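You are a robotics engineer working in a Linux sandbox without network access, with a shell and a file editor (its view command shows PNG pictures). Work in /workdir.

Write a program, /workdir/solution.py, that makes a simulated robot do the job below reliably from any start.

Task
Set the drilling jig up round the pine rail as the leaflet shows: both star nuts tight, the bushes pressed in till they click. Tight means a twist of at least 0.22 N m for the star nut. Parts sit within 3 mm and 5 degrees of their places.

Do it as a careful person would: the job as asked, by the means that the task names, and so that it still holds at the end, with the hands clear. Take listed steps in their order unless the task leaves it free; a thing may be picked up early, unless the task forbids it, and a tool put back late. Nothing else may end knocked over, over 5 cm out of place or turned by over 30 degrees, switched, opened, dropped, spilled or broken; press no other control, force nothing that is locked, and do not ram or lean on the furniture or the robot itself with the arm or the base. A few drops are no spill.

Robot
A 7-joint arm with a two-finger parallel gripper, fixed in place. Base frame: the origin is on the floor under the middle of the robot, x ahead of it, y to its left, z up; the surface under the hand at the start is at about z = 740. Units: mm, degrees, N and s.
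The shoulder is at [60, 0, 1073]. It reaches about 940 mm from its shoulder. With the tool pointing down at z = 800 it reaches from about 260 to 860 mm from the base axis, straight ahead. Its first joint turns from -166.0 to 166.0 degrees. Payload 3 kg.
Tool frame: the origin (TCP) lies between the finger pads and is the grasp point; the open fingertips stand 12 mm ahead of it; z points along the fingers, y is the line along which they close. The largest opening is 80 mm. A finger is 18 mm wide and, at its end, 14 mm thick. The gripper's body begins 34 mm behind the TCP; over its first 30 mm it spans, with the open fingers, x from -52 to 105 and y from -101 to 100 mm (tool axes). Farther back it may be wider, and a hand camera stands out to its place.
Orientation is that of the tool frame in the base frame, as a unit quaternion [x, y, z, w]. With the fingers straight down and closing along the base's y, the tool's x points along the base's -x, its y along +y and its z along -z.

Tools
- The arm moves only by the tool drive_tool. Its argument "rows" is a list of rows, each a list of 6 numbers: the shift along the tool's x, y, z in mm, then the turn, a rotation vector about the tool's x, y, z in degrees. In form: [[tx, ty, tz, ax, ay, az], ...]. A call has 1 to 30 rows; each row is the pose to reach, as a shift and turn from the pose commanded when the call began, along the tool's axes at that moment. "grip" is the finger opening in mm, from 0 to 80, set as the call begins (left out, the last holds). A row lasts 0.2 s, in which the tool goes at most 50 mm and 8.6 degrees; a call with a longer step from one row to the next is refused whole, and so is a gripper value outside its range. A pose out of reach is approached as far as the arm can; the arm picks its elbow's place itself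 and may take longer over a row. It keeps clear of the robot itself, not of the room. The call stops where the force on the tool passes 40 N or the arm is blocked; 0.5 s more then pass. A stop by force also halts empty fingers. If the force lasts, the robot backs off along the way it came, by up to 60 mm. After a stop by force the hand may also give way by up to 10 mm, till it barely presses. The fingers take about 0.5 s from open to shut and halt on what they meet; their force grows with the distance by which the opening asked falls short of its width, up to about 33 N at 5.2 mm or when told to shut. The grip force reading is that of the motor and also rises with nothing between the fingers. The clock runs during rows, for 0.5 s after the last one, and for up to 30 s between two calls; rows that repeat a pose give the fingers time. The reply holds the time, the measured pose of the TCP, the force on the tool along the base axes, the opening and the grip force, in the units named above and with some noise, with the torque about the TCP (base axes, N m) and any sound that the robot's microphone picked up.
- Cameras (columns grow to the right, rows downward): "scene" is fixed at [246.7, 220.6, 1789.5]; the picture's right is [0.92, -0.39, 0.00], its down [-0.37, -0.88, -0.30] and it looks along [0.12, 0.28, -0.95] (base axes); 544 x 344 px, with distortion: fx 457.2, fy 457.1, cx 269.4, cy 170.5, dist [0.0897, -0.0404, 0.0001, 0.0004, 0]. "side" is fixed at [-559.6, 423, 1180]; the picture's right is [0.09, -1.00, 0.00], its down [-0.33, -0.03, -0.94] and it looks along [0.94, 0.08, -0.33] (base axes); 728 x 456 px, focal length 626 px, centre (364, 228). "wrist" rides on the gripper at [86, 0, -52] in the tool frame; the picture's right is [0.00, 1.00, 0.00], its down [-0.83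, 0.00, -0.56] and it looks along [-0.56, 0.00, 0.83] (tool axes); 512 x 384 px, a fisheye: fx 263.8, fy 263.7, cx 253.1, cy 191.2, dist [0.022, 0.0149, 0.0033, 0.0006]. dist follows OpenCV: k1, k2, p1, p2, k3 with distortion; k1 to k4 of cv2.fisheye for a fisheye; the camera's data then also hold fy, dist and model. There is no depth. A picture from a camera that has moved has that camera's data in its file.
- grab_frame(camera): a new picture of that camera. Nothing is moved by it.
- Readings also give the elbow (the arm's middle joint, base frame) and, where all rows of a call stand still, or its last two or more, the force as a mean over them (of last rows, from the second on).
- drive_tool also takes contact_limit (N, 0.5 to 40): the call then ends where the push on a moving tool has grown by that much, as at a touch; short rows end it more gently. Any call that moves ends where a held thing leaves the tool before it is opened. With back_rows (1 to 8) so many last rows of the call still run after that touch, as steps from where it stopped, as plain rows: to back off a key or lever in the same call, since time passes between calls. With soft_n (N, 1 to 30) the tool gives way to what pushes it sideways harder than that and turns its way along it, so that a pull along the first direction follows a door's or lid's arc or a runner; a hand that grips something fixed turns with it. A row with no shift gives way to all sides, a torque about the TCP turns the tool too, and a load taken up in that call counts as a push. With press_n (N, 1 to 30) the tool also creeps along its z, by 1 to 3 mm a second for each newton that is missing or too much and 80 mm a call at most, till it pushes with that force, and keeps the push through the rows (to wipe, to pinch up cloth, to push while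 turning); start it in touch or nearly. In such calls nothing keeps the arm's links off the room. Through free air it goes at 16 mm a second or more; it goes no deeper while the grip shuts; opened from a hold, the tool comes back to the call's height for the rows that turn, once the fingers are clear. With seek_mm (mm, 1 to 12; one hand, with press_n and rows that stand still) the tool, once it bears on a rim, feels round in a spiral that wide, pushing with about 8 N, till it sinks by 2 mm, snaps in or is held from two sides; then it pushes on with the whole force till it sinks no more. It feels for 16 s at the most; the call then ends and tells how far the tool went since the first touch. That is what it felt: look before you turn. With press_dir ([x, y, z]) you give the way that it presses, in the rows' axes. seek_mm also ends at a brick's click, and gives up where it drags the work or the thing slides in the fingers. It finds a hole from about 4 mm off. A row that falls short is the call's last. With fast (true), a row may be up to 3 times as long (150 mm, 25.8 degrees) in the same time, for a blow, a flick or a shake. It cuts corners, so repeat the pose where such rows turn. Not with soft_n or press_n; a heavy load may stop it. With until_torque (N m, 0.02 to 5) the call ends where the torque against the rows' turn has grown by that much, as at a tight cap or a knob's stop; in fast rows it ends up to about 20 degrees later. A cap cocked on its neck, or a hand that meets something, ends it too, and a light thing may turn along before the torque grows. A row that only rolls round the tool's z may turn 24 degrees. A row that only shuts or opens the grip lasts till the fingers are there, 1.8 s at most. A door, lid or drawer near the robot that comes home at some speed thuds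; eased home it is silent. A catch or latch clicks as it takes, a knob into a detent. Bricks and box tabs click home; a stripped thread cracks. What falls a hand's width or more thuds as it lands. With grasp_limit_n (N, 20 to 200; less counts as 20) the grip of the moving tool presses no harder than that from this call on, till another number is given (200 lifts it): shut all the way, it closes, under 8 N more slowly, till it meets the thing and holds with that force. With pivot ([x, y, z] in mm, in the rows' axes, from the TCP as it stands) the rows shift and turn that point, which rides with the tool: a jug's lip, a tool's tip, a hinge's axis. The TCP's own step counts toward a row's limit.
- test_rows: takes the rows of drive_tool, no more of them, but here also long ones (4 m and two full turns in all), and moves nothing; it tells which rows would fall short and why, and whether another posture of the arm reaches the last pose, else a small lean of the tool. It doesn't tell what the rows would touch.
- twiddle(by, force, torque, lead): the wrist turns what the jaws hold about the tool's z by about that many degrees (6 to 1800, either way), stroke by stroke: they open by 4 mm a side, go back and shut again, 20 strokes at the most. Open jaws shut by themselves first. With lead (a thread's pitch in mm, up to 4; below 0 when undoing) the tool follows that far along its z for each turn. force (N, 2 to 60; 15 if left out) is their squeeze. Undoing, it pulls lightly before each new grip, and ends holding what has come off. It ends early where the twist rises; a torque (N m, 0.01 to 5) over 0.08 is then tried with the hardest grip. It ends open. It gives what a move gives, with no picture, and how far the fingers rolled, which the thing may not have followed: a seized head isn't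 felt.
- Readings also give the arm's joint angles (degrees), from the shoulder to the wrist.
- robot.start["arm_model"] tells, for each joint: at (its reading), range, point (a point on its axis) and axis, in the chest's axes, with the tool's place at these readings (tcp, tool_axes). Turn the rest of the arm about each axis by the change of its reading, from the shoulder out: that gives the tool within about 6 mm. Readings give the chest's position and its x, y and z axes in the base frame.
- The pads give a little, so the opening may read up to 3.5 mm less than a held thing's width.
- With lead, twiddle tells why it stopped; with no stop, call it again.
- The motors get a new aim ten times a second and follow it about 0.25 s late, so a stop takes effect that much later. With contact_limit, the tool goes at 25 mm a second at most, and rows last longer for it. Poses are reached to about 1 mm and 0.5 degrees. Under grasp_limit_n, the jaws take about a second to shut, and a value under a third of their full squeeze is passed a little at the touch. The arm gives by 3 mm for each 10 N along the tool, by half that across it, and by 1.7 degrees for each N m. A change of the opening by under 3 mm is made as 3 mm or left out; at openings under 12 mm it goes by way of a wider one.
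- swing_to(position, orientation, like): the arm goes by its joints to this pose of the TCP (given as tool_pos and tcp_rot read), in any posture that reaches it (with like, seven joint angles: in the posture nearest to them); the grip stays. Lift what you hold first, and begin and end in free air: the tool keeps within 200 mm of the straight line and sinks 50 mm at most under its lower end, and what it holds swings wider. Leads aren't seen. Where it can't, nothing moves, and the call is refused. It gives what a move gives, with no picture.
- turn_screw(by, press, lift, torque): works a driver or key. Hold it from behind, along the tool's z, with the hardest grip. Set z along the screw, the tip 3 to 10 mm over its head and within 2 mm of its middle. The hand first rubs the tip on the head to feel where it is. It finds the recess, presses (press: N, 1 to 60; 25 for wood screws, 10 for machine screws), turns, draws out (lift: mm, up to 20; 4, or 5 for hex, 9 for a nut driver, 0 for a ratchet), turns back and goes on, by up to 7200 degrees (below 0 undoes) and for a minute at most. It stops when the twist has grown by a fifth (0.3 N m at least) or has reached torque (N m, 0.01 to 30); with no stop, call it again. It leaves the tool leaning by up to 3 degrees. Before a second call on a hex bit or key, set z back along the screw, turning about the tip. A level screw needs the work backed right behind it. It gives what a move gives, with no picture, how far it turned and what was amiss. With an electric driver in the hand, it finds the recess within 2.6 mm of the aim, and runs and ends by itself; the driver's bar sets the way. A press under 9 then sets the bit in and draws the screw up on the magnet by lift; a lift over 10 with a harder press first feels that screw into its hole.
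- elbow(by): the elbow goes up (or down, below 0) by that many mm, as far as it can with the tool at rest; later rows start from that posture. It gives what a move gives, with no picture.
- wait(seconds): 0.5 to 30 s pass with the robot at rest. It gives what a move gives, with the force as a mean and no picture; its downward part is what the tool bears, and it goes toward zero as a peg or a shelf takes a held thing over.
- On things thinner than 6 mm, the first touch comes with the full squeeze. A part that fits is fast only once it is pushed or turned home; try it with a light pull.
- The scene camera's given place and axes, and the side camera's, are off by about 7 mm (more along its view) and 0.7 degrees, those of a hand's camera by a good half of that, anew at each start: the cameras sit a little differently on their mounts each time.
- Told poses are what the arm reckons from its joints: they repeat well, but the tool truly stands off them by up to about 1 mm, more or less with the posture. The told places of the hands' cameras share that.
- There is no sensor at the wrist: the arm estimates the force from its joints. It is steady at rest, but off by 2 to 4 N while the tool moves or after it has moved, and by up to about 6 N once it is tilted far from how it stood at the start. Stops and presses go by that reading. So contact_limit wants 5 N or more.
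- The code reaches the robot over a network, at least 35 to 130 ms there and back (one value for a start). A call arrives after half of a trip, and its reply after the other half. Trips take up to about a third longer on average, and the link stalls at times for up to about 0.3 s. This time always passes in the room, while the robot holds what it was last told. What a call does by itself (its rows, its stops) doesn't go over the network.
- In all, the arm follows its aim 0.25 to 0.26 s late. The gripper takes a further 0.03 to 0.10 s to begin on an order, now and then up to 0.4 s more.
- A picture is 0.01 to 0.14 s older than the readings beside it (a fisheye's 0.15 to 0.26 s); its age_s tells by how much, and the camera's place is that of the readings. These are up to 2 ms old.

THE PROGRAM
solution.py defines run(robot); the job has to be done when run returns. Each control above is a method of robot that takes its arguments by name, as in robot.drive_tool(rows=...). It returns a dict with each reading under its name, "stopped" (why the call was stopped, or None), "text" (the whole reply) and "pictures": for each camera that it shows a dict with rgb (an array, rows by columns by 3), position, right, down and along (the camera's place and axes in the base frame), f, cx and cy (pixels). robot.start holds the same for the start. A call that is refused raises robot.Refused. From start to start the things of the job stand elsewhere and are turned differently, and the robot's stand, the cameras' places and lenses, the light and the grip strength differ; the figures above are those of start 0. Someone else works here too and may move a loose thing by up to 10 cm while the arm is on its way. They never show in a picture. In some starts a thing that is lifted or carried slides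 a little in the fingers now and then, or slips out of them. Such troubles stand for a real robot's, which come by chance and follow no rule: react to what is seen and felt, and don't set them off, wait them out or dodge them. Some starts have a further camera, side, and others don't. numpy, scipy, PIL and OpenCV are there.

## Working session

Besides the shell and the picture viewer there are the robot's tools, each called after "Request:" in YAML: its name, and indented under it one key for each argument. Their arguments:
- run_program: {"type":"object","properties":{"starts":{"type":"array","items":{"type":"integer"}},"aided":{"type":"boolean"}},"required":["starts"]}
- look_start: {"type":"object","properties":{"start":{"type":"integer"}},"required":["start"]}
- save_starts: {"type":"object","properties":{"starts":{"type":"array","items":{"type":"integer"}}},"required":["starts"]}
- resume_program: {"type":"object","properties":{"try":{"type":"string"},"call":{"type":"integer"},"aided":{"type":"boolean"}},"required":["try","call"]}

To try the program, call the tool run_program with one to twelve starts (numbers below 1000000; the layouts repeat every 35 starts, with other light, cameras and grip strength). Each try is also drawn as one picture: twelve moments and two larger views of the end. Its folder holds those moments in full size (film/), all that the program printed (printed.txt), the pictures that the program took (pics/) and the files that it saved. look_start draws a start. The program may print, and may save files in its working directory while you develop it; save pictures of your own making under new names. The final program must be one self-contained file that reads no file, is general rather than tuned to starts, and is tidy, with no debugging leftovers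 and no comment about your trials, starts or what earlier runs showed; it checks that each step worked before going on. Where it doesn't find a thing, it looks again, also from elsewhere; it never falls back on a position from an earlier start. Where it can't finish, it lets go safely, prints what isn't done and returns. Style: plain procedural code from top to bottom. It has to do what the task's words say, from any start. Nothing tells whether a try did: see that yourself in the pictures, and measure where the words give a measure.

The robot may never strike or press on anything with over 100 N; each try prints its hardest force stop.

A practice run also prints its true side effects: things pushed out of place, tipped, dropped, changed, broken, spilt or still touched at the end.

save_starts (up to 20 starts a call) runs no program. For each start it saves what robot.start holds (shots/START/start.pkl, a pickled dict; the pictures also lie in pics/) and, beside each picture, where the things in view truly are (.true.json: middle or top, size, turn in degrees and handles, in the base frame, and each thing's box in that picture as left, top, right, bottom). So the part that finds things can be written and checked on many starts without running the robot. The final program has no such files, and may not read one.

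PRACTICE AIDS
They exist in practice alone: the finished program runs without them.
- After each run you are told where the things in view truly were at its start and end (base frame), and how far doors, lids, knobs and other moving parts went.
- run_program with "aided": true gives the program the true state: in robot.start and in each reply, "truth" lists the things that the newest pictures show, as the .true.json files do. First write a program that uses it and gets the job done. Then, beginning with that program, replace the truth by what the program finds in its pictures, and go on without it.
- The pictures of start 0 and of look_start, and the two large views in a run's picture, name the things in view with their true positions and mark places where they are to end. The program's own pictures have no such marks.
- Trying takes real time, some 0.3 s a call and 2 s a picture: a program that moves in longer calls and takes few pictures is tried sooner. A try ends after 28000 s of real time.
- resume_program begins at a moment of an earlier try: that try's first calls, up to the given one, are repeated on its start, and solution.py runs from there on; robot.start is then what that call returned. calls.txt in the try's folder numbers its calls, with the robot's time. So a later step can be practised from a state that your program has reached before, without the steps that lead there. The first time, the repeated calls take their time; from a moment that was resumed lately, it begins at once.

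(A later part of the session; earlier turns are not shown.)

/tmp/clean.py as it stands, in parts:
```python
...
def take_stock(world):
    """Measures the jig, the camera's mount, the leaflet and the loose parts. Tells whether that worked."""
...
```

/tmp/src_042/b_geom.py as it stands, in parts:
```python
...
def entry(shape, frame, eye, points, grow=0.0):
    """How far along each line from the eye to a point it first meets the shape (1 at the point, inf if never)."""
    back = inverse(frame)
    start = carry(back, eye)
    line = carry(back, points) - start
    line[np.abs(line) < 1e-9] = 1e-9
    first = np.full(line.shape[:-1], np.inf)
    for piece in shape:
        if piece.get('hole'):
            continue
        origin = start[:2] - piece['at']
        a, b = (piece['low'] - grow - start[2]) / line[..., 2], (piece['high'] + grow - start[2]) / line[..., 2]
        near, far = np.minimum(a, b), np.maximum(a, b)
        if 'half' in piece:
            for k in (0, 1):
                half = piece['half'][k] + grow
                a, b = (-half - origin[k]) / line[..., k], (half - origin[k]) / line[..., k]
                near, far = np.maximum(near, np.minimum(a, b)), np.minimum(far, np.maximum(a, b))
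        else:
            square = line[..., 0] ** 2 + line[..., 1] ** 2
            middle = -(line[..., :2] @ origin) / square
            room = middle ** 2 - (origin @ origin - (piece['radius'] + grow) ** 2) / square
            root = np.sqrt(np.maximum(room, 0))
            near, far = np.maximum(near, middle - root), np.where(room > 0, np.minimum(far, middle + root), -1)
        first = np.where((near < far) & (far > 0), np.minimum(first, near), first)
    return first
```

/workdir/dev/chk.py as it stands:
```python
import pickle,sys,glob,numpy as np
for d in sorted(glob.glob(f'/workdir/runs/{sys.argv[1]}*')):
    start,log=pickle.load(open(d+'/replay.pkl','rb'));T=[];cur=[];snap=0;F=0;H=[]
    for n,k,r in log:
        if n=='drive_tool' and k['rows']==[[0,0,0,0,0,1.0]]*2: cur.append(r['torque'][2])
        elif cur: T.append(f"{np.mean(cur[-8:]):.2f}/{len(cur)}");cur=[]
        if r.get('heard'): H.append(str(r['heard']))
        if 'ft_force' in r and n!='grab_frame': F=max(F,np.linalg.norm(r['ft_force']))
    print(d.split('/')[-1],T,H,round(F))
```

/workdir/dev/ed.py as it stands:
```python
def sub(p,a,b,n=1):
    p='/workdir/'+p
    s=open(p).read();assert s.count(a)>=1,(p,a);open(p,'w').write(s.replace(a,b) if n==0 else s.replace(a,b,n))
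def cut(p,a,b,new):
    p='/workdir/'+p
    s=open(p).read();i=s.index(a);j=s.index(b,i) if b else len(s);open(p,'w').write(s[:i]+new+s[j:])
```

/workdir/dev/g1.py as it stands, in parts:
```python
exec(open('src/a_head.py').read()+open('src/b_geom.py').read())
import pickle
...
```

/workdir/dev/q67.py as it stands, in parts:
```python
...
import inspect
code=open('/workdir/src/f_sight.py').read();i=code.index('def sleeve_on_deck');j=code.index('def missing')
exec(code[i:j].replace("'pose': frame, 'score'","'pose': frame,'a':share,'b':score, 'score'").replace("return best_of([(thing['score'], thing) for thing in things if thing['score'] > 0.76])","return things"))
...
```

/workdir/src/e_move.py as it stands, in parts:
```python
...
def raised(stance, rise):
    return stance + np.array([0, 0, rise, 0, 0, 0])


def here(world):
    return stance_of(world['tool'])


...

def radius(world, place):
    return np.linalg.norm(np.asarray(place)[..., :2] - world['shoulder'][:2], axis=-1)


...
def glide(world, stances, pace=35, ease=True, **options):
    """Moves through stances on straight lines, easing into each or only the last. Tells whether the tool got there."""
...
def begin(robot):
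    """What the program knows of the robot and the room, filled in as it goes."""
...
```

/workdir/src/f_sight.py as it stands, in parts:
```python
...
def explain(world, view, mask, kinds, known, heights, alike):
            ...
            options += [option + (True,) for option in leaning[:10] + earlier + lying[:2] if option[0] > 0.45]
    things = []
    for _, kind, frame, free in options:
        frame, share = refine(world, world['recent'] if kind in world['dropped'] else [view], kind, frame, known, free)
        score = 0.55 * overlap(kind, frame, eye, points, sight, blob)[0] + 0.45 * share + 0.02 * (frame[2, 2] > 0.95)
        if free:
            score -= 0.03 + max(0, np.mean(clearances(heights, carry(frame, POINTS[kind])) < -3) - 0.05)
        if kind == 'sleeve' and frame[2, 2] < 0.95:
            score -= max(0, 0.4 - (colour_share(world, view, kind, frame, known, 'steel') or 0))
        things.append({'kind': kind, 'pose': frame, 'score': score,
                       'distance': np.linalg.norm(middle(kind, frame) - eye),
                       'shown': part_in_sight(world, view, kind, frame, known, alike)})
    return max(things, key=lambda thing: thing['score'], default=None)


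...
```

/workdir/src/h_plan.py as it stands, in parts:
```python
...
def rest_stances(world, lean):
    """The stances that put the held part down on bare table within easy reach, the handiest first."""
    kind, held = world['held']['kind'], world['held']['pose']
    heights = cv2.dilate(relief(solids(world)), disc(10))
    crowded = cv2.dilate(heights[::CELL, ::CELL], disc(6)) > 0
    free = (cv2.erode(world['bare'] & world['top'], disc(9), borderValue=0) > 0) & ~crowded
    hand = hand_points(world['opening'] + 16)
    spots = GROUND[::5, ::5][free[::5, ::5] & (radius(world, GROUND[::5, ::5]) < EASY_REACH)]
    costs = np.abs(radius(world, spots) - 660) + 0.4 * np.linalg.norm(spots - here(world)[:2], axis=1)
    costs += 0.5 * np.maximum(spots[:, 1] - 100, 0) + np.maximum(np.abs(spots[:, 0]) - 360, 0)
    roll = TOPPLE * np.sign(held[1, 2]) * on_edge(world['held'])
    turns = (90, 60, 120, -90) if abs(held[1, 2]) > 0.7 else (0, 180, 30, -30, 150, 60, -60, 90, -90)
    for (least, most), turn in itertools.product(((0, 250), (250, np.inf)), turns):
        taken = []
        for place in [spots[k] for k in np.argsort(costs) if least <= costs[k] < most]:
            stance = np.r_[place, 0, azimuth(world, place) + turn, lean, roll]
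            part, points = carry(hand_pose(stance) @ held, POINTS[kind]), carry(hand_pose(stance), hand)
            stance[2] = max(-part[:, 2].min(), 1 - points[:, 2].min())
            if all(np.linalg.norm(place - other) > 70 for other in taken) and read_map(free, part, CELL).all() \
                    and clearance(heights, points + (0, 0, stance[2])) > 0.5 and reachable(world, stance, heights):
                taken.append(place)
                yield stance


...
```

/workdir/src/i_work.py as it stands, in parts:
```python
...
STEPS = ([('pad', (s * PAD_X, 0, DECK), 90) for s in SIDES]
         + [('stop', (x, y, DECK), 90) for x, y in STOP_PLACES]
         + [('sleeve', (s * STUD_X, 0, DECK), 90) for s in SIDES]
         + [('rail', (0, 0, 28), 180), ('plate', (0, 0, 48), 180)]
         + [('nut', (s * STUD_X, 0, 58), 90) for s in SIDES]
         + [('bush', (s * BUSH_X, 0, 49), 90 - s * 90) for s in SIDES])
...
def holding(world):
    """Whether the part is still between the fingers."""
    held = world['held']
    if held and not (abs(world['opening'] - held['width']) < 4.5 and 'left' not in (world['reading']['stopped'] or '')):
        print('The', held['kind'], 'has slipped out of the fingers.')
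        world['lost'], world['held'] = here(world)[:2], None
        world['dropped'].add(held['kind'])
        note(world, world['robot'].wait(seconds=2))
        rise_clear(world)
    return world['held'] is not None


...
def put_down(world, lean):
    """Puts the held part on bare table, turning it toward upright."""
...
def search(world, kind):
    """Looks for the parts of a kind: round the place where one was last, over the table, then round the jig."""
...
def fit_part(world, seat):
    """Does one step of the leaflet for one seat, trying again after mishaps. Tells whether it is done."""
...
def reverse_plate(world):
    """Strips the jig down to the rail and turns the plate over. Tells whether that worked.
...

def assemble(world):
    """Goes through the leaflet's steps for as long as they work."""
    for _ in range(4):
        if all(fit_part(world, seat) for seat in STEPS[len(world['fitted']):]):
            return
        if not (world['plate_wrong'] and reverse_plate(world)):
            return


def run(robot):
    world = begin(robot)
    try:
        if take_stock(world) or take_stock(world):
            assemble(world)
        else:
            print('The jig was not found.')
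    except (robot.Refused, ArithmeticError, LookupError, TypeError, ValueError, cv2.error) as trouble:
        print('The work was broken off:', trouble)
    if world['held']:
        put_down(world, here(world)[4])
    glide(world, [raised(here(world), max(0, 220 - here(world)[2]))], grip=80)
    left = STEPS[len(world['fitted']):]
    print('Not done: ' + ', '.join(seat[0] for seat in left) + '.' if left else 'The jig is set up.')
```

View /workdir/runs/047_start8/film.png

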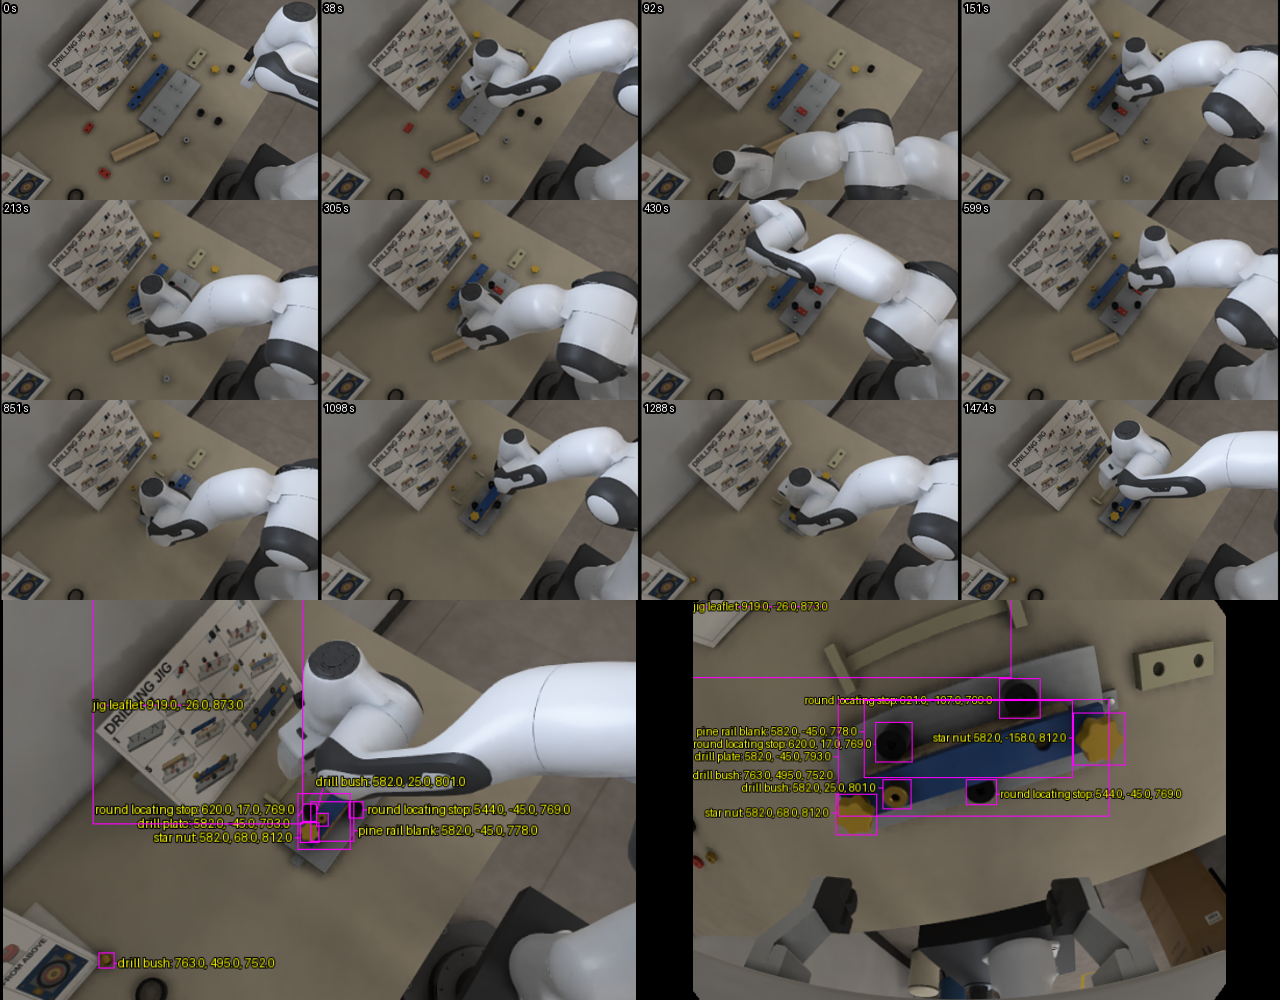

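```bash
cd /workdir && cp -r src /tmp/src_048 && python3 - <<'E'
exec(open('dev/ed.py').read())
import re
def take(p,name):
    p='/workdir/'+p;s=open(p).read()
    m=re.search(r'^def '+name+r'\(.*?\n\n\n',s,re.S|re.M);open(p,'w').write(s[:m.start()]+s[m.end():]);return m.group(0)
def before(p,name,text): sub(p,'def '+name+'(',text+'def '+name+'(')
before('src/e_move.py','glide',take('src/e_move.py','gap'))
before('src/f_sight.py','explain',take('src/f_sight.py','colour_share'))
before('src/f_sight.py','spot',take('src/f_sight.py','merit'))
before('src/i_work.py','holding',take('src/i_work.py','rise_clear'))
sub('src/e_move.py','def radius(world','def outreach(world')
sub('src/h_plan.py','radius(world,','outreach(world,',0)
sub('src/b_geom.py',"middle = -(line","closest = -(line")
sub('src/b_geom.py',"room = middle ** 2","room = closest ** 2")
sub('src/b_geom.py',"np.maximum(near, middle - root), np.where(room > 0, np.minimum(far, middle + root), -1)","np.maximum(near, closest - root), np.where(room > 0, np.minimum(far, closest + root), -1)")
cut('src/i_work.py','def assemble(world):',None,'''def assemble(world):
    """Finds the jig and goes through the leaflet's steps for as long as they work."""
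    if not (take_stock(world) or take_stock(world)):
        print('The jig was not found.')
        return
    for _ in range(4):
        if all(fit_part(world, seat) for seat in STEPS[len(world['fitted']):]):
            return
        if not (world['plate_wrong'] and reverse_plate(world)):
            return


def leave(world):
    """Puts down what is still held and takes the open hand clear."""
    if world['held']:
        put_down(world, here(world)[4])
    glide(world, [raised(here(world), max(0, 220 - here(world)[2]))], grip=80)


def run(robot):
    world = begin(robot)
    for stage in (assemble, leave):
        try:
            stage(world)
        except (robot.Refused, ArithmeticError, LookupError, TypeError, ValueError, cv2.error) as trouble:
            print('The work was broken off:', trouble)
    left = STEPS[len(world['fitted']):]
    print('Not done: ' + ', '.join(seat[0] for seat in left) + '.' if left else 'The jig is set up.')
''')
E
diff -r /tmp/src_048 src | head -150; awk 'length>120' src/*.py; ./mk.sh
```

```text
diff -r /tmp/src_048/b_geom.py src/b_geom.py
150,151c150,151
<             middle = -(line[..., :2] @ origin) / square
<             room = middle ** 2 - (origin @ origin - (piece['radius'] + grow) ** 2) / square
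---
>             closest = -(line[..., :2] @ origin) / square
>             room = closest ** 2 - (origin @ origin - (piece['radius'] + grow) ** 2) / square
153c153
<             near, far = np.maximum(near, middle - root), np.where(room > 0, np.minimum(far, middle + root), -1)
---
>             near, far = np.maximum(near, closest - root), np.where(room > 0, np.minimum(far, closest + root), -1)
diff -r /tmp/src_048/e_move.py src/e_move.py
30c30
< def radius(world, place):
---
> def outreach(world, place):
102a103,108
> def gap(world, goal):
>     """How far the tool stands from a pose, a degree counting as a millimetre."""
>     miss = inverse(world['tool']) @ goal
>     return max(np.linalg.norm(miss[:3, 3]), np.linalg.norm(turn_of(miss)))
> 
> 
116,121d121
< 
< 
< def gap(world, goal):
<     """How far the tool stands from a pose, a degree counting as a millimetre."""
<     miss = inverse(world['tool']) @ goal
<     return max(np.linalg.norm(miss[:3, 3]), np.linalg.norm(turn_of(miss)))
diff -r /tmp/src_048/f_sight.py src/f_sight.py
242a243,254
> def colour_share(world, view, kind, frame, known, colour=None):
>     """How much of a part at this pose shows the part's colour, or None where little of it is in sight."""
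>     camera = camera_of(world, view)
>     if part_in_sight(world, view, kind, frame, known) < 0.5:
>         return None
>     pixels, points, sight = patch_of(world, view, box_round(world, view, kind, frame, 1), known)
>     depth = entry(PARTS[kind]['shape'], frame, camera[:3, 3], points)
>     if np.sum(depth < sight) < max(20, 0.5 * np.sum(depth < np.inf)):
>         return None
>     return colour_masks(world, view)[colour or PARTS[kind]['colour']][pixels][depth < sight].mean()
> 
> 
332a345,349
> def merit(thing):
>     """How far a sighting can be trusted."""
>     return thing['score'] + 0.2 * thing['shown'] - thing['distance'] / 2000
> 
> 
350,366d366
< 
< 
< def merit(thing):
<     """How far a sighting can be trusted."""
<     return thing['score'] + 0.2 * thing['shown'] - thing['distance'] / 2000
< 
< 
< def colour_share(world, view, kind, frame, known, colour=None):
<     """How much of a part at this pose shows the part's colour, or None where little of it is in sight."""
<     camera = camera_of(world, view)
<     if part_in_sight(world, view, kind, frame, known) < 0.5:
<         return None
<     pixels, points, sight = patch_of(world, view, box_round(world, view, kind, frame, 1), known)
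<     depth = entry(PARTS[kind]['shape'], frame, camera[:3, 3], points)
<     if np.sum(depth < sight) < max(20, 0.5 * np.sum(depth < np.inf)):
<         return None
<     return colour_masks(world, view)[colour or PARTS[kind]['colour']][pixels][depth < sight].mean()
diff -r /tmp/src_048/h_plan.py src/h_plan.py
166,167c166,167
<     spots = GROUND[::5, ::5][free[::5, ::5] & (radius(world, GROUND[::5, ::5]) < EASY_REACH)]
<     costs = np.abs(radius(world, spots) - 660) + 0.4 * np.linalg.norm(spots - here(world)[:2], axis=1)
---
>     spots = GROUND[::5, ::5][free[::5, ::5] & (outreach(world, GROUND[::5, ::5]) < EASY_REACH)]
>     costs = np.abs(outreach(world, spots) - 660) + 0.4 * np.linalg.norm(spots - here(world)[:2], axis=1)
diff -r /tmp/src_048/i_work.py src/i_work.py
18a19,22
> def rise_clear(world, rise=HOVER):
>     glide(world, [raised(here(world), rise)], pace=15)
> 
> 
31,34d34
< def rise_clear(world, rise=HOVER):
<     glide(world, [raised(here(world), rise)], pace=15)
< 
< 
494c494,497
<     """Goes through the leaflet's steps for as long as they work."""
---
>     """Finds the jig and goes through the leaflet's steps for as long as they work."""
>     if not (take_stock(world) or take_stock(world)):
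>         print('The jig was not found.')
>         return
502,510c505,506
< def run(robot):
<     world = begin(robot)
<     try:
<         if take_stock(world) or take_stock(world):
<             assemble(world)
<         else:
<             print('The jig was not found.')
<     except (robot.Refused, ArithmeticError, LookupError, TypeError, ValueError, cv2.error) as trouble:
<         print('The work was broken off:', trouble)
---
> def leave(world):
>     """Puts down what is still held and takes the open hand clear."""
513a510,518
> 
> 
> def run(robot):
>     world = begin(robot)
>     for stage in (assemble, leave):
>         try:
>             stage(world)
>         except (robot.Refused, ArithmeticError, LookupError, TypeError, ValueError, cv2.error) as trouble:
>             print('The work was broken off:', trouble)
2032 solution.py
```

Request:
run_program:
  starts: [156,157,158,159,160,161,162,163,164,165,166,167]

```text
start 156: the program ran to its end; ended at 957 s after 372 calls; force stops 2, the hardest at 40 N; side effects: none; picture: runs/049_start156/film.png
truly, at the start (base frame, mm): rest pad middle [300.0, 383.0, 746.0], turned -82.0 degrees; rest pad middle [229.0, 756.0, 746.0], turned -132.0 degrees; round locating stop middle [652.0, 582.0, 753.0], turned 170.0 degrees; round locating stop middle [621.0, 274.0, 753.0], turned 170.0 degrees; round locating stop middle [514.0, 706.0, 753.0], turned 76.0 degrees; pine rail blank middle [175.0, 624.0, 750.0], turned 53.0 degrees; spacer sleeve middle [330.0, 634.0, 756.0], turned -139.0 degrees; spacer sleeve middle [331.0, 433.0, 756.0], turned 41.0 degrees; drill plate middle [566.0, 573.0, 759.0], turned -45.0 degrees; drill bush middle [365.0, 320.0, 751.0], turned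 58.0 degrees; drill bush middle [666.0, 433.0, 751.0], turned -48.0 degrees; star nut middle [470.0, 213.0, 754.0], turned -125.0 degrees; star nut middle [794.0, 369.0, 754.0], turned -107.0 degrees
truly, at the end (base frame, mm): rest pad middle [435.0, 529.0, 762.0], turned 135.0 degrees; rest pad middle [522.0, 442.0, 762.0], turned 135.0 degrees; round locating stop middle [452.0, 459.0, 769.0], turned 144.0 degrees; round locating stop middle [462.0, 557.0, 769.0], turned 168.0 degrees; round locating stop middle [550.0, 469.0, 769.0], turned 79.0 degrees; pine rail blank middle [479.0, 486.0, 778.0], turned 135.0 degrees; spacer sleeve middle [558.0, 406.0, 772.0], turned 176.0 degrees; spacer sleeve middle [399.0, 566.0, 772.0], turned 20.0 degrees; drill plate middle [479.0, 486.0, 793.0], turned -45.0 degrees; drill bush middle [528.0, 436.0, 801.0], turned -124.0 degrees; drill bush middle [429.0, 536.0, 801.0], turned 27.0 degrees; star nut middle [399.0, 566.0, 812.0], turned -175.0 degrees; star nut middle [559.0, 406.0, 812.0], turned -113.0 degrees; jig leaflet middle [759.0, 707.0, 873.0], turned -44.0 degrees
The jig is set up.

start 157: the program ran to its end; ended at 894 s after 363 calls; force stops 0; side effects: none; picture: runs/049_start157/film.png
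truly, at the start (base frame, mm): rest pad middle [297.0, 397.0, 746.0], turned 156.0 degrees; rest pad middle [376.0, 383.0, 746.0], turned 140.0 degrees; round locating stop middle [790.0, 326.0, 753.0], turned -140.0 degrees; round locating stop middle [554.0, 176.0, 753.0], turned 11.0 degrees; round locating stop middle [415.0, 723.0, 753.0], turned 0.0 degrees; pine rail blank middle [190.0, 624.0, 750.0], turned -55.0 degrees; spacer sleeve middle [250.0, 699.0, 756.0], turned 146.0 degrees; spacer sleeve middle [329.0, 597.0, 756.0], turned 154.0 degrees; drill plate middle [601.0, 538.0, 759.0], turned -45.0 degrees; drill bush middle [712.0, 176.0, 751.0], turned 163.0 degrees; drill bush middle [843.0, 405.0, 751.0], turned 57.0 degrees; star nut middle [712.0, 372.0, 754.0], turned 72.0 degrees; star nut middle [459.0, 320.0, 754.0], turned -176.0 degrees
truly, at the end (base frame, mm): rest pad middle [558.0, 407.0, 762.0], turned 135.0 degrees; rest pad middle [470.0, 494.0, 762.0], turned 135.0 degrees; round locating stop middle [487.0, 423.0, 769.0], turned -149.0 degrees; round locating stop middle [497.0, 522.0, 769.0], turned 12.0 degrees; round locating stop middle [585.0, 434.0, 769.0], turned 5.0 degrees; pine rail blank middle [515.0, 450.0, 778.0], turned -45.0 degrees; spacer sleeve middle [594.0, 370.0, 772.0], turned 146.0 degrees; spacer sleeve middle [434.0, 530.0, 772.0], turned 154.0 degrees; drill plate middle [514.0, 451.0, 793.0], turned -45.0 degrees; drill bush middle [464.0, 500.0, 801.0], turned -105.0 degrees; drill bush middle [563.0, 401.0, 801.0], turned -31.0 degrees; star nut middle [594.0, 371.0, 812.0], turned 2.0 degrees; star nut middle [434.0, 530.0, 812.0], turned 61.0 degrees; jig leaflet middle [637.0, 746.0, 873.0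], turned -54.0 degrees
The jig is set up.

start 158: the program ran to its end; ended at 1075 s after 424 calls; force stops 0; side effects: none; picture: runs/049_start158/film.png
truly, at the start (base frame, mm): rest pad middle [288.0, 598.0, 746.0], turned 98.0 degrees; rest pad middle [641.0, 516.0, 746.0], turned 127.0 degrees; round locating stop middle [862.0, 209.0, 753.0], turned -112.0 degrees; round locating stop middle [596.0, -4.0, 753.0], turned 68.0 degrees; round locating stop middle [522.0, 590.0, 753.0], turned -36.0 degrees; pine rail blank middle [273.0, 481.0, 750.0], turned -30.0 degrees; spacer sleeve middle [432.0, 596.0, 756.0], turned 174.0 degrees; spacer sleeve middle [416.0, 659.0, 756.0], turned 10.0 degrees; drill plate middle [636.0, 431.0, 759.0], turned -45.0 degrees; drill bush middle [510.0, 259.0, 751.0], turned -63.0 degrees; drill bush middle [525.0, 197.0, 751.0], turned 85.0 degrees; star nut middle [551.0, 132.0, 754.0], turned -47.0 degrees; star nut middle [789.0, 331.0, 754.0], turned -153.0 degrees; thumb nut middle [150.0, 709.0, 747.0], turned -45.0 degrees
truly, at the end (base frame, mm): rest pad middle [593.0, 301.0, 762.0], turned -45.0 degrees; rest pad middle [505.0, 388.0, 762.0], turned 135.0 degrees; round locating stop middle [522.0, 317.0, 769.0], turned -89.0 degrees; round locating stop middle [533.0, 416.0, 769.0], turned 67.0 degrees; round locating stop middle [620.0, 328.0, 769.0], turned -79.0 degrees; pine rail blank middle [549.0, 345.0, 778.0], turned -45.0 degrees; spacer sleeve middle [469.0, 424.0, 772.0], turned 173.0 degrees; spacer sleeve middle [630.0, 264.0, 772.0], turned 10.0 degrees; drill plate middle [549.0, 345.0, 793.0], turned -45.0 degrees; drill bush middle [599.0, 295.0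, 801.0], turned -15.0 degrees; drill bush middle [500.0, 394.0, 801.0], turned 174.0 degrees; star nut middle [469.0, 424.0, 812.0], turned -115.0 degrees; star nut middle [629.0, 265.0, 812.0], turned -175.0 degrees; jig leaflet middle [820.0, 539.0, 873.0], turned -43.0 degrees
The stop has slipped out of the fingers.
The bush has slipped out of the fingers.
The bush has slipped out of the fingers.
The jig is set up.

start 159: the program ran to its end; ended at 845 s after 315 calls; force stops 0; side effects: none; picture: runs/049_start159/film.png
truly, at the start (base frame, mm): rest pad middle [290.0, 588.0, 746.0], turned 98.0 degrees; rest pad middle [239.0, 455.0, 746.0], turned -100.0 degrees; round locating stop middle [658.0, 155.0, 753.0], turned -91.0 degrees; round locating stop middle [449.0, 231.0, 753.0], turned -69.0 degrees; round locating stop middle [386.0, 599.0, 753.0], turned 80.0 degrees; pine rail blank middle [338.0, 312.0, 750.0], turned -47.0 degrees; spacer sleeve middle [463.0, 684.0, 756.0], turned 90.0 degrees; spacer sleeve middle [437.0, 632.0, 756.0], turned 137.0 degrees; drill plate middle [601.0, 467.0, 759.0], turned -45.0 degrees; drill bush middle [830.0, 188.0, 751.0], turned -68.0 degrees; drill bush middle [668.0, 45.0, 751.0], turned 126.0 degrees; star nut middle [450.0, 98.0, 754.0], turned 102.0 degrees; star nut middle [778.0, 254.0, 754.0], turned -101.0 degrees
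truly, at the end (base frame, mm): rest pad middle [558.0, 336.0, 762.0], turned -45.0 degrees; rest pad middle [470.0, 424.0, 762.0], turned 134.0 degrees; round locating stop middle [497.0, 451.0, 769.0], turned -91.0 degrees; round locating stop middle [487.0, 353.0, 769.0], turned -129.0 degrees; round locating stop middle [585.0, 363.0, 769.0], turned 79.0 degrees; pine rail blank middle [515.0, 379.0, 778.0], turned -45.0 degrees; spacer sleeve middle [594.0, 299.0, 772.0], turned 90.0 degrees; spacer sleeve middle [434.0, 460.0, 772.0], turned 137.0 degrees; drill plate middle [514.0, 380.0, 793.0], turned -45.0 degrees; drill bush middle [563.0, 330.0, 801.0], turned -98.0 degrees; drill bush middle [465.0, 429.0, 801.0], turned -144.0 degrees; star nut middle [594.0, 300.0, 812.0], turned 66.0 degrees; star nut middle [434.0, 460.0, 812.0], turned -176.0 degrees; jig leaflet middle [751.0, 598.0, 873.0], turned -54.0 degrees
The jig is set up.

start 160: the program ran to its end; ended at 885 s after 332 calls; force stops 0; side effects: none; picture: runs/049_start160/film.png
truly, at the start (base frame, mm): rest pad middle [742.0, 506.0, 746.0], turned -8.0 degrees; rest pad middle [745.0, 401.0, 746.0], turned 103.0 degrees; round locating stop middle [670.0, -48.0, 753.0], turned -33.0 degrees; round locating stop middle [387.0, -86.0, 753.0], turned 179.0 degrees; round locating stop middle [691.0, 350.0, 753.0], turned -13.0 degrees; pine rail blank middle [596.0, 456.0, 750.0], turned 27.0 degrees; spacer sleeve middle [431.0, 410.0, 756.0], turned 19.0 degrees; spacer sleeve middle [446.0, 182.0, 756.0], turned -152.0 degrees; drill plate middle [705.0, 155.0, 759.0], turned -90.0 degrees; drill bush middle [649.0, -197.0, 751.0], turned 98.0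 degrees; drill bush middle [555.0, -231.0, 751.0], turned 93.0 degrees; star nut middle [465.0, 81.0, 754.0], turned 77.0 degrees; star nut middle [850.0, -73.0, 754.0], turned -38.0 degrees
truly, at the end (base frame, mm): rest pad middle [582.0, 93.0, 762.0], turned -90.0 degrees; rest pad middle [582.0, 217.0, 762.0], turned 89.0 degrees; round locating stop middle [621.0, 217.0, 769.0], turned -34.0 degrees; round locating stop middle [544.0, 155.0, 769.0], turned 178.0 degrees; round locating stop middle [621.0, 93.0, 769.0], turned -11.0 degrees; pine rail blank middle [582.0, 154.0, 778.0], turned 90.0 degrees; spacer sleeve middle [582.0, 42.0, 772.0], turned -56.0 degrees; spacer sleeve middle [582.0, 268.0, 772.0], turned -151.0 degrees; drill plate middle [582.0, 155.0, 793.0], turned -90.0 degrees; drill bush middle [582.0, 225.0, 801.0], turned 173.0 degrees; drill bush middle [582.0, 85.0, 801.0], turned -87.0 degrees; star nut middle [582.0, 268.0, 812.0], turned -40.0 degrees; star nut middle [582.0, 42.0, 812.0], turned -159.0 degrees; jig leaflet middle [916.0, 189.0, 873.0], turned -95.0 degrees
The jig is set up.

start 161: the program ran to its end; ended at 901 s after 334 calls; force stops 0; side effects: none; picture: runs/049_start161/film.png
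truly, at the start (base frame, mm): rest pad middle [370.0, 285.0, 746.0], turned -39.0 degrees; rest pad middle [279.0, 714.0, 746.0], turned 96.0 degrees; round locating stop middle [595.0, 139.0, 753.0], turned 58.0 degrees; round locating stop middle [707.0, 107.0, 753.0], turned -9.0 degrees; round locating stop middle [364.0, 362.0, 753.0], turned 148.0 degrees; pine rail blank middle [390.0, 763.0, 750.0], turned 143.0 degrees; spacer sleeve middle [337.0, 588.0, 756.0], turned -70.0 degrees; spacer sleeve middle [315.0, 529.0, 756.0], turned 166.0 degrees; drill plate middle [566.0, 502.0, 759.0], turned -45.0 degrees; drill bush middle [448.0, 273.0, 751.0], turned 155.0 degrees; drill bush middle [785.0, 233.0, 751.0], turned 0.0 degrees; star nut middle [518.0, 132.0, 754.0], turned 72.0 degrees; star nut middle [620.0, 75.0, 754.0], turned 147.0 degrees
truly, at the end (base frame, mm): rest pad middle [435.0, 459.0, 762.0], turned -45.0 degrees; rest pad middle [522.0, 372.0, 762.0], turned -45.0 degrees; round locating stop middle [550.0, 399.0, 769.0], turned 56.0 degrees; round locating stop middle [452.0, 388.0, 769.0], turned 66.0 degrees; round locating stop middle [462.0, 486.0, 769.0], turned 146.0 degrees; pine rail blank middle [478.0, 416.0, 778.0], turned 135.0 degrees; spacer sleeve middle [558.0, 335.0, 772.0], turned -70.0 degrees; spacer sleeve middle [398.0, 495.0, 772.0], turned 166.0 degrees; drill plate middle [478.0, 416.0, 793.0], turned -45.0 degrees; drill bush middle [429.0, 465.0, 801.0], turned -115.0 degrees; drill bush middle [528.0, 366.0, 801.0], turned -104.0 degrees; star nut middle [399.0, 495.0, 812.0], turned -58.0 degrees; star nut middle [559.0, 335.0, 812.0], turned 121.0 degrees; jig leaflet middle [647.0, 744.0, 873.0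], turned -43.0 degrees
The jig is set up.

start 162: the program ran to its end; ended at 849 s after 320 calls; force stops 0; side effects: none; picture: runs/049_start162/film.png
truly, at the start (base frame, mm): rest pad middle [550.0, 183.0, 746.0], turned 4.0 degrees; rest pad middle [727.0, 189.0, 746.0], turned 11.0 degrees; round locating stop middle [670.0, -219.0, 753.0], turned 40.0 degrees; round locating stop middle [771.0, -237.0, 753.0], turned -79.0 degrees; round locating stop middle [816.0, 249.0, 753.0], turned -157.0 degrees; pine rail blank middle [384.0, 162.0, 750.0], turned -108.0 degrees; spacer sleeve middle [613.0, 298.0, 756.0], turned 80.0 degrees; spacer sleeve middle [783.0, -11.0, 756.0], turned 161.0 degrees; drill plate middle [705.0, -45.0, 759.0], turned -90.0 degrees; drill bush middle [509.0, -290.0, 751.0], turned -80.0 degrees; drill bush middle [764.0, -84.0, 751.0], turned -91.0 degrees; star nut middle [617.0, -374.0, 754.0], turned 23.0 degrees; star nut middle [403.0, -340.0, 754.0], turned 178.0 degrees
truly, at the end (base frame, mm): rest pad middle [582.0, 17.0, 762.0], turned -90.0 degrees; rest pad middle [582.0, -107.0, 762.0], turned -90.0 degrees; round locating stop middle [620.0, 17.0, 769.0], turned 38.0 degrees; round locating stop middle [621.0, -107.0, 769.0], turned -79.0 degrees; round locating stop middle [544.0, -45.0, 769.0], turned -157.0 degrees; pine rail blank middle [582.0, -45.0, 778.0], turned -90.0 degrees; spacer sleeve middle [582.0, -158.0, 772.0], turned 80.0 degrees; spacer sleeve middle [582.0, 68.0, 772.0], turned 161.0 degrees; drill plate middle [582.0, -45.0, 793.0], turned -90.0 degrees; drill bush middle [582.0, 25.0, 801.0], turned 10.0 degrees; drill bush middle [582.0, -115.0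, 801.0], turned -166.0 degrees; star nut middle [582.0, -158.0, 812.0], turned -41.0 degrees; star nut middle [582.0, 68.0, 812.0], turned 141.0 degrees; jig leaflet middle [936.0, -20.0, 873.0], turned -92.0 degrees
The jig is set up.

start 163: the program ran to its end; ended at 1005 s after 399 calls; force stops 0; side effects: none; picture: runs/049_start163/film.png
truly, at the start (base frame, mm): rest pad middle [516.0, 179.0, 746.0], turned 145.0 degrees; rest pad middle [787.0, 236.0, 746.0], turned -38.0 degrees; round locating stop middle [449.0, -339.0, 753.0], turned -28.0 degrees; round locating stop middle [586.0, -350.0, 753.0], turned -149.0 degrees; round locating stop middle [661.0, 240.0, 753.0], turned 44.0 degrees; pine rail blank middle [438.0, 252.0, 750.0], turned 92.0 degrees; spacer sleeve middle [473.0, -62.0, 756.0], turned 110.0 degrees; spacer sleeve middle [568.0, 362.0, 756.0], turned 98.0 degrees; drill plate middle [705.0, 5.0, 759.0], turned -90.0 degrees; drill bush middle [738.0, -161.0, 751.0], turned -158.0 degrees; drill bush middle [546.0, -300.0, 751.0], turned -90.0 degrees; star nut middle [760.0, -269.0, 754.0], turned -147.0 degrees; star nut middle [677.0, -213.0, 754.0], turned 157.0 degrees
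truly, at the end (base frame, mm): rest pad middle [582.0, -57.0, 762.0], turned 90.0 degrees; rest pad middle [582.0, 67.0, 762.0], turned -90.0 degrees; round locating stop middle [544.0, 5.0, 769.0], turned 38.0 degrees; round locating stop middle [621.0, 67.0, 769.0], turned -124.0 degrees; round locating stop middle [620.0, -57.0, 769.0], turned 34.0 degrees; pine rail blank middle [582.0, 4.0, 778.0], turned 90.0 degrees; spacer sleeve middle [582.0, 118.0, 772.0], turned 110.0 degrees; spacer sleeve middle [582.0, -108.0, 772.0], turned 36.0 degrees; drill plate middle [582.0, 5.0, 793.0], turned -90.0 degrees; drill bush middle [582.0, -65.0, 801.0], turned 22.0 degrees; drill bush middle [582.0, 75.0, 801.0], turned 0.0 degrees; star nut middle [582.0, -108.0, 812.0], turned -157.0 degrees; star nut middle [582.0, 118.0, 812.0], turned 81.0 degrees; jig leaflet middle [941.0, -92.0, 873.0], turned -92.0 degrees
The pad has slipped out of the fingers.
The stop has slipped out of the fingers.
The stop has slipped out of the fingers.
The jig is set up.

start 164: the program ran to its end; ended at 877 s after 340 calls; force stops 0; side effects: none; picture: runs/049_start164/film.png
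truly, at the start (base frame, mm): rest pad middle [586.0, 294.0, 746.0], turned -179.0 degrees; rest pad middle [653.0, 205.0, 746.0], turned 71.0 degrees; round locating stop middle [660.0, -309.0, 753.0], turned 177.0 degrees; round locating stop middle [467.0, -46.0, 753.0], turned -150.0 degrees; round locating stop middle [562.0, 219.0, 753.0], turned -170.0 degrees; pine rail blank middle [854.0, 263.0, 750.0], turned 162.0 degrees; spacer sleeve middle [394.0, 157.0, 756.0], turned -164.0 degrees; spacer sleeve middle [507.0, 247.0, 756.0], turned -148.0 degrees; drill plate middle [705.0, 5.0, 759.0], turned -90.0 degrees; drill bush middle [497.0, -365.0, 751.0], turned 9.0 degrees; drill bush middle [688.0, -186.0, 751.0], turned -64.0 degrees; star nut middle [357.0, -241.0, 754.0], turned 80.0 degrees; star nut middle [753.0, -177.0, 754.0], turned -146.0 degrees
truly, at the end (base frame, mm): rest pad middle [582.0, -57.0, 762.0], turned 90.0 degrees; rest pad middle [582.0, 67.0, 762.0], turned -90.0 degrees; round locating stop middle [544.0, 5.0, 769.0], turned 175.0 degrees; round locating stop middle [621.0, 67.0, 769.0], turned -147.0 degrees; round locating stop middle [621.0, -57.0, 769.0], turned 74.0 degrees; pine rail blank middle [582.0, 4.0, 778.0], turned -90.0 degrees; spacer sleeve middle [582.0, 118.0, 772.0], turned -164.0 degrees; spacer sleeve middle [582.0, -108.0, 772.0], turned -149.0 degrees; drill plate middle [582.0, 5.0, 793.0], turned -90.0 degrees; drill bush middle [582.0, -65.0, 801.0], turned -81.0 degrees; drill bush middle [582.0, 75.0, 801.0], turned 11.0 degrees; star nut middle [582.0, -108.0, 812.0], turned 17.0 degrees; star nut middle [582.0, 118.0, 812.0], turned -159.0 degrees; jig leaflet middle [910.0, -62.0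, 873.0], turned -91.0 degrees
The jig is set up.

start 165: the program ran to its end; ended at 934 s after 369 calls; force stops 0; side effects: none; picture: runs/049_start165/film.png
truly, at the start (base frame, mm): rest pad middle [446.0, -89.0, 746.0], turned -177.0 degrees; rest pad middle [801.0, 208.0, 746.0], turned 36.0 degrees; round locating stop middle [673.0, -349.0, 753.0], turned -178.0 degrees; round locating stop middle [739.0, -430.0, 753.0], turned 174.0 degrees; round locating stop middle [538.0, 159.0, 753.0], turned 179.0 degrees; pine rail blank middle [758.0, 366.0, 750.0], turned 10.0 degrees; spacer sleeve middle [774.0, 135.0, 756.0], turned 143.0 degrees; spacer sleeve middle [443.0, 244.0, 756.0], turned -134.0 degrees; drill plate middle [705.0, -45.0, 759.0], turned -90.0 degrees; drill bush middle [452.0, -148.0, 751.0], turned -50.0 degrees; drill bush middle [657.0, -249.0, 751.0], turned -137.0 degrees; star nut middle [427.0, -418.0, 754.0], turned 37.0 degrees; star nut middle [384.0, -251.0, 754.0], turned -109.0 degrees
truly, at the end (base frame, mm): rest pad middle [582.0, 17.0, 762.0], turned 90.0 degrees; rest pad middle [582.0, -107.0, 762.0], turned 90.0 degrees; round locating stop middle [620.0, 17.0, 769.0], turned -178.0 degrees; round locating stop middle [544.0, -45.0, 769.0], turned -173.0 degrees; round locating stop middle [621.0, -107.0, 769.0], turned 146.0 degrees; pine rail blank middle [582.0, -45.0, 778.0], turned 90.0 degrees; spacer sleeve middle [582.0, 68.0, 772.0], turned 113.0 degrees; spacer sleeve middle [582.0, -158.0, 772.0], turned 166.0 degrees; drill plate middle [582.0, -45.0, 793.0], turned -90.0 degrees; drill bush middle [582.0, -115.0, 801.0], turned 129.0 degrees; drill bush middle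 [582.0, 25.0, 801.0], turned -47.0 degrees; star nut middle [582.0, -158.0, 812.0], turned 73.0 degrees; star nut middle [582.0, 68.0, 812.0], turned -179.0 degrees; jig leaflet middle [917.0, -71.0, 873.0], turned -92.0 degrees
The stop has slipped out of the fingers.
The jig is set up.

start 166: the program ran to its end; ended at 881 s after 331 calls; force stops 0; side effects: none; picture: runs/049_start166/film.png
truly, at the start (base frame, mm): rest pad middle [633.0, -449.0, 746.0], turned 36.0 degrees; rest pad middle [563.0, -376.0, 746.0], turned 57.0 degrees; round locating stop middle [71.0, -530.0, 753.0], turned -145.0 degrees; round locating stop middle [95.0, -712.0, 753.0], turned 74.0 degrees; round locating stop middle [444.0, -236.0, 753.0], turned 14.0 degrees; pine rail blank middle [648.0, -249.0, 750.0], turned -163.0 degrees; spacer sleeve middle [389.0, -114.0, 756.0], turned -179.0 degrees; spacer sleeve middle [282.0, -381.0, 756.0], turned 11.0 degrees; drill plate middle [467.0, -530.0, 759.0], turned -135.0 degrees; drill bush middle [264.0, -716.0, 751.0], turned -3.0 degrees; drill bush middle [114.0, -602.0, 751.0], turned 68.0 degrees; star nut middle [127.0, -490.0, 754.0], turned -162.0 degrees; star nut middle [205.0, -755.0, 754.0], turned -127.0 degrees
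truly, at the end (base frame, mm): rest pad middle [336.0, -487.0, 762.0], turned 45.0 degrees; rest pad middle [424.0, -399.0, 762.0], turned 45.0 degrees; round locating stop middle [451.0, -427.0, 769.0], turned -146.0 degrees; round locating stop middle [353.0, -416.0, 769.0], turned 75.0 degrees; round locating stop middle [363.0, -514.0, 769.0], turned 11.0 degrees; pine rail blank middle [379.0, -444.0, 778.0], turned -135.0 degrees; spacer sleeve middle [299.0, -523.0, 772.0], turned 29.0 degrees; spacer sleeve middle [460.0, -363.0, 772.0], turned 11.0 degrees; drill plate middle [380.0, -443.0, 793.0], turned -135.0 degrees; drill bush middle [330.0, -492.0, 801.0], turned -123.0 degrees; drill bush middle [429.0, -394.0, 801.0], turned 157.0 degrees; star nut middle [460.0, -363.0, 812.0], turned 157.0 degrees; star nut middle [300.0, -523.0, 812.0], turned -145.0 degrees; jig leaflet middle [514.0, -760.0, 873.0], turned -124.0 degrees
The jig is set up.

start 167: the program ran to its end; ended at 1067 s after 408 calls; force stops 0; side effects: none; picture: runs/049_start167/film.png
truly, at the start (base frame, mm): rest pad middle [463.0, 652.0, 746.0], turned 14.0 degrees; rest pad middle [318.0, 702.0, 746.0], turned 59.0 degrees; round locating stop middle [475.0, 278.0, 753.0], turned -131.0 degrees; round locating stop middle [801.0, 363.0, 753.0], turned 20.0 degrees; round locating stop middle [320.0, 619.0, 753.0], turned 113.0 degrees; pine rail blank middle [296.0, 284.0, 750.0], turned 170.0 degrees; spacer sleeve middle [495.0, 597.0, 756.0], turned -106.0 degrees; spacer sleeve middle [445.0, 575.0, 756.0], turned 142.0 degrees; drill plate middle [601.0, 467.0, 759.0], turned -45.0 degrees; drill bush middle [682.0, 474.0, 751.0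], turned -146.0 degrees; drill bush middle [655.0, 157.0, 751.0], turned -128.0 degrees; star nut middle [742.0, 41.0, 754.0], turned 63.0 degrees; star nut middle [724.0, 345.0, 754.0], turned -177.0 degrees; thumb nut middle [115.0, 744.0, 747.0], turned -45.0 degrees; lock ring middle [183.0, 803.0, 748.0], turned -45.0 degrees; baffle disc middle [58.0, 800.0, 745.0], turned -45.0 degrees
truly, at the end (base frame, mm): rest pad middle [558.0, 336.0, 762.0], turned -45.0 degrees; rest pad middle [470.0, 424.0, 762.0], turned -45.0 degrees; round locating stop middle [498.0, 451.0, 769.0], turned -132.0 degrees; round locating stop middle [487.0, 353.0, 769.0], turned -18.0 degrees; round locating stop middle [585.0, 363.0, 769.0], turned 113.0 degrees; pine rail blank middle [515.0, 380.0, 778.0], turned 135.0 degrees; spacer sleeve middle [594.0, 300.0, 772.0], turned -150.0 degrees; spacer sleeve middle [434.0, 460.0, 772.0], turned 142.0 degrees; drill plate middle [514.0, 380.0, 793.0], turned -45.0 degrees; drill bush middle [563.0, 330.0, 801.0], turned 124.0 degrees; drill bush middle [465.0, 429.0, 801.0], turned -36.0 degrees; star nut middle [594.0, 300.0, 812.0], turned 126.0 degrees; star nut middle [434.0, 460.0, 812.0], turned 66.0 degrees; jig leaflet middle [752.0, 611.0, 873.0], turned -45.0 degrees
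The pad has slipped out of the fingers.
The stop has slipped out of the fingers.
The plate has slipped out of the fingers.
The jig is set up.
```

```bash
cd /workdir && python3 dev/chk.py 049; grep -n -B3 -A3 -i "force" runs/049_start156/trace.txt | cut -c1-200
```

```text
049_start156 ['0.57/12', '0.49/12'] ['snap', 'snap'] 26
049_start157 ['0.41/19', '0.42/18'] ['snap', 'snap'] 29
049_start158 ['0.41/12', '0.41/14'] ['snap', 'snap'] 25
049_start159 ['0.43/17', '0.47/14'] ['snap', 'snap'] 27
049_start160 ['0.49/12', '0.49/12'] ['snap', 'snap'] 28
049_start161 ['0.42/17', '0.40/20'] ['snap', 'snap'] 28
049_start162 ['0.54/12', '0.41/15'] ['snap', 'snap'] 25
049_start163 ['0.42/12', '0.44/12'] ['snap', 'snap'] 25
049_start164 ['0.41/13', '0.40/17'] ['snap', 'snap'] 26
049_start165 ['0.42/18', '0.24/23', '0.31/9'] ['snap', 'snap'] 28
049_start166 ['0.43/12', '0.41/15'] ['snap', 'snap'] 26
049_start167 ['0.58/12', '0.43/12'] ['snap', 'snap'] 29
84-[323]   drive_tool stopped in row 2: it sank and bears again, or is held from two sides; the commanded pose i 
85-[323 889s] insert: True off [-0.1, 0.4, -0.0, 0.3, 0.5, -0.1]
86-[327 894s] seated: bush True [-0.0, 0.5, 1.4] tilt 0.6
87:[337]   drive_tool stopped in row 2: the force on the tool passed its limit at 40 N (the readings are from af snap
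88-[338 908s] press_home: True
89-[340 909s] seated: bush True [-0.2, 0.5, 0.3] tilt 0.3
90-[346 918s] measure_hold: True d[0.3, -0.1, -0.1] turn[-0.0, -0.6, 0.0] open 23.1
--
93-[353]   drive_tool stopped in row 2: it sank and bears again, or is held from two sides; the commanded pose i 
94-[353 935s] insert: True off [0.9, -0.7, -0.0, 0.1, 0.2, -0.1]
95-[357 939s] seated: bush True [0.2, -0.8, 1.5] tilt 0.7
96:[368]   drive_tool stopped in row 2: the force on the tool passed its limit at 40 N (the readings are from af snap
97-[369 954s] press_home: True
98-[371 956s] seated: bush True [-0.1, -0.5, 0.6] tilt 0.4
99-cpu 51
```

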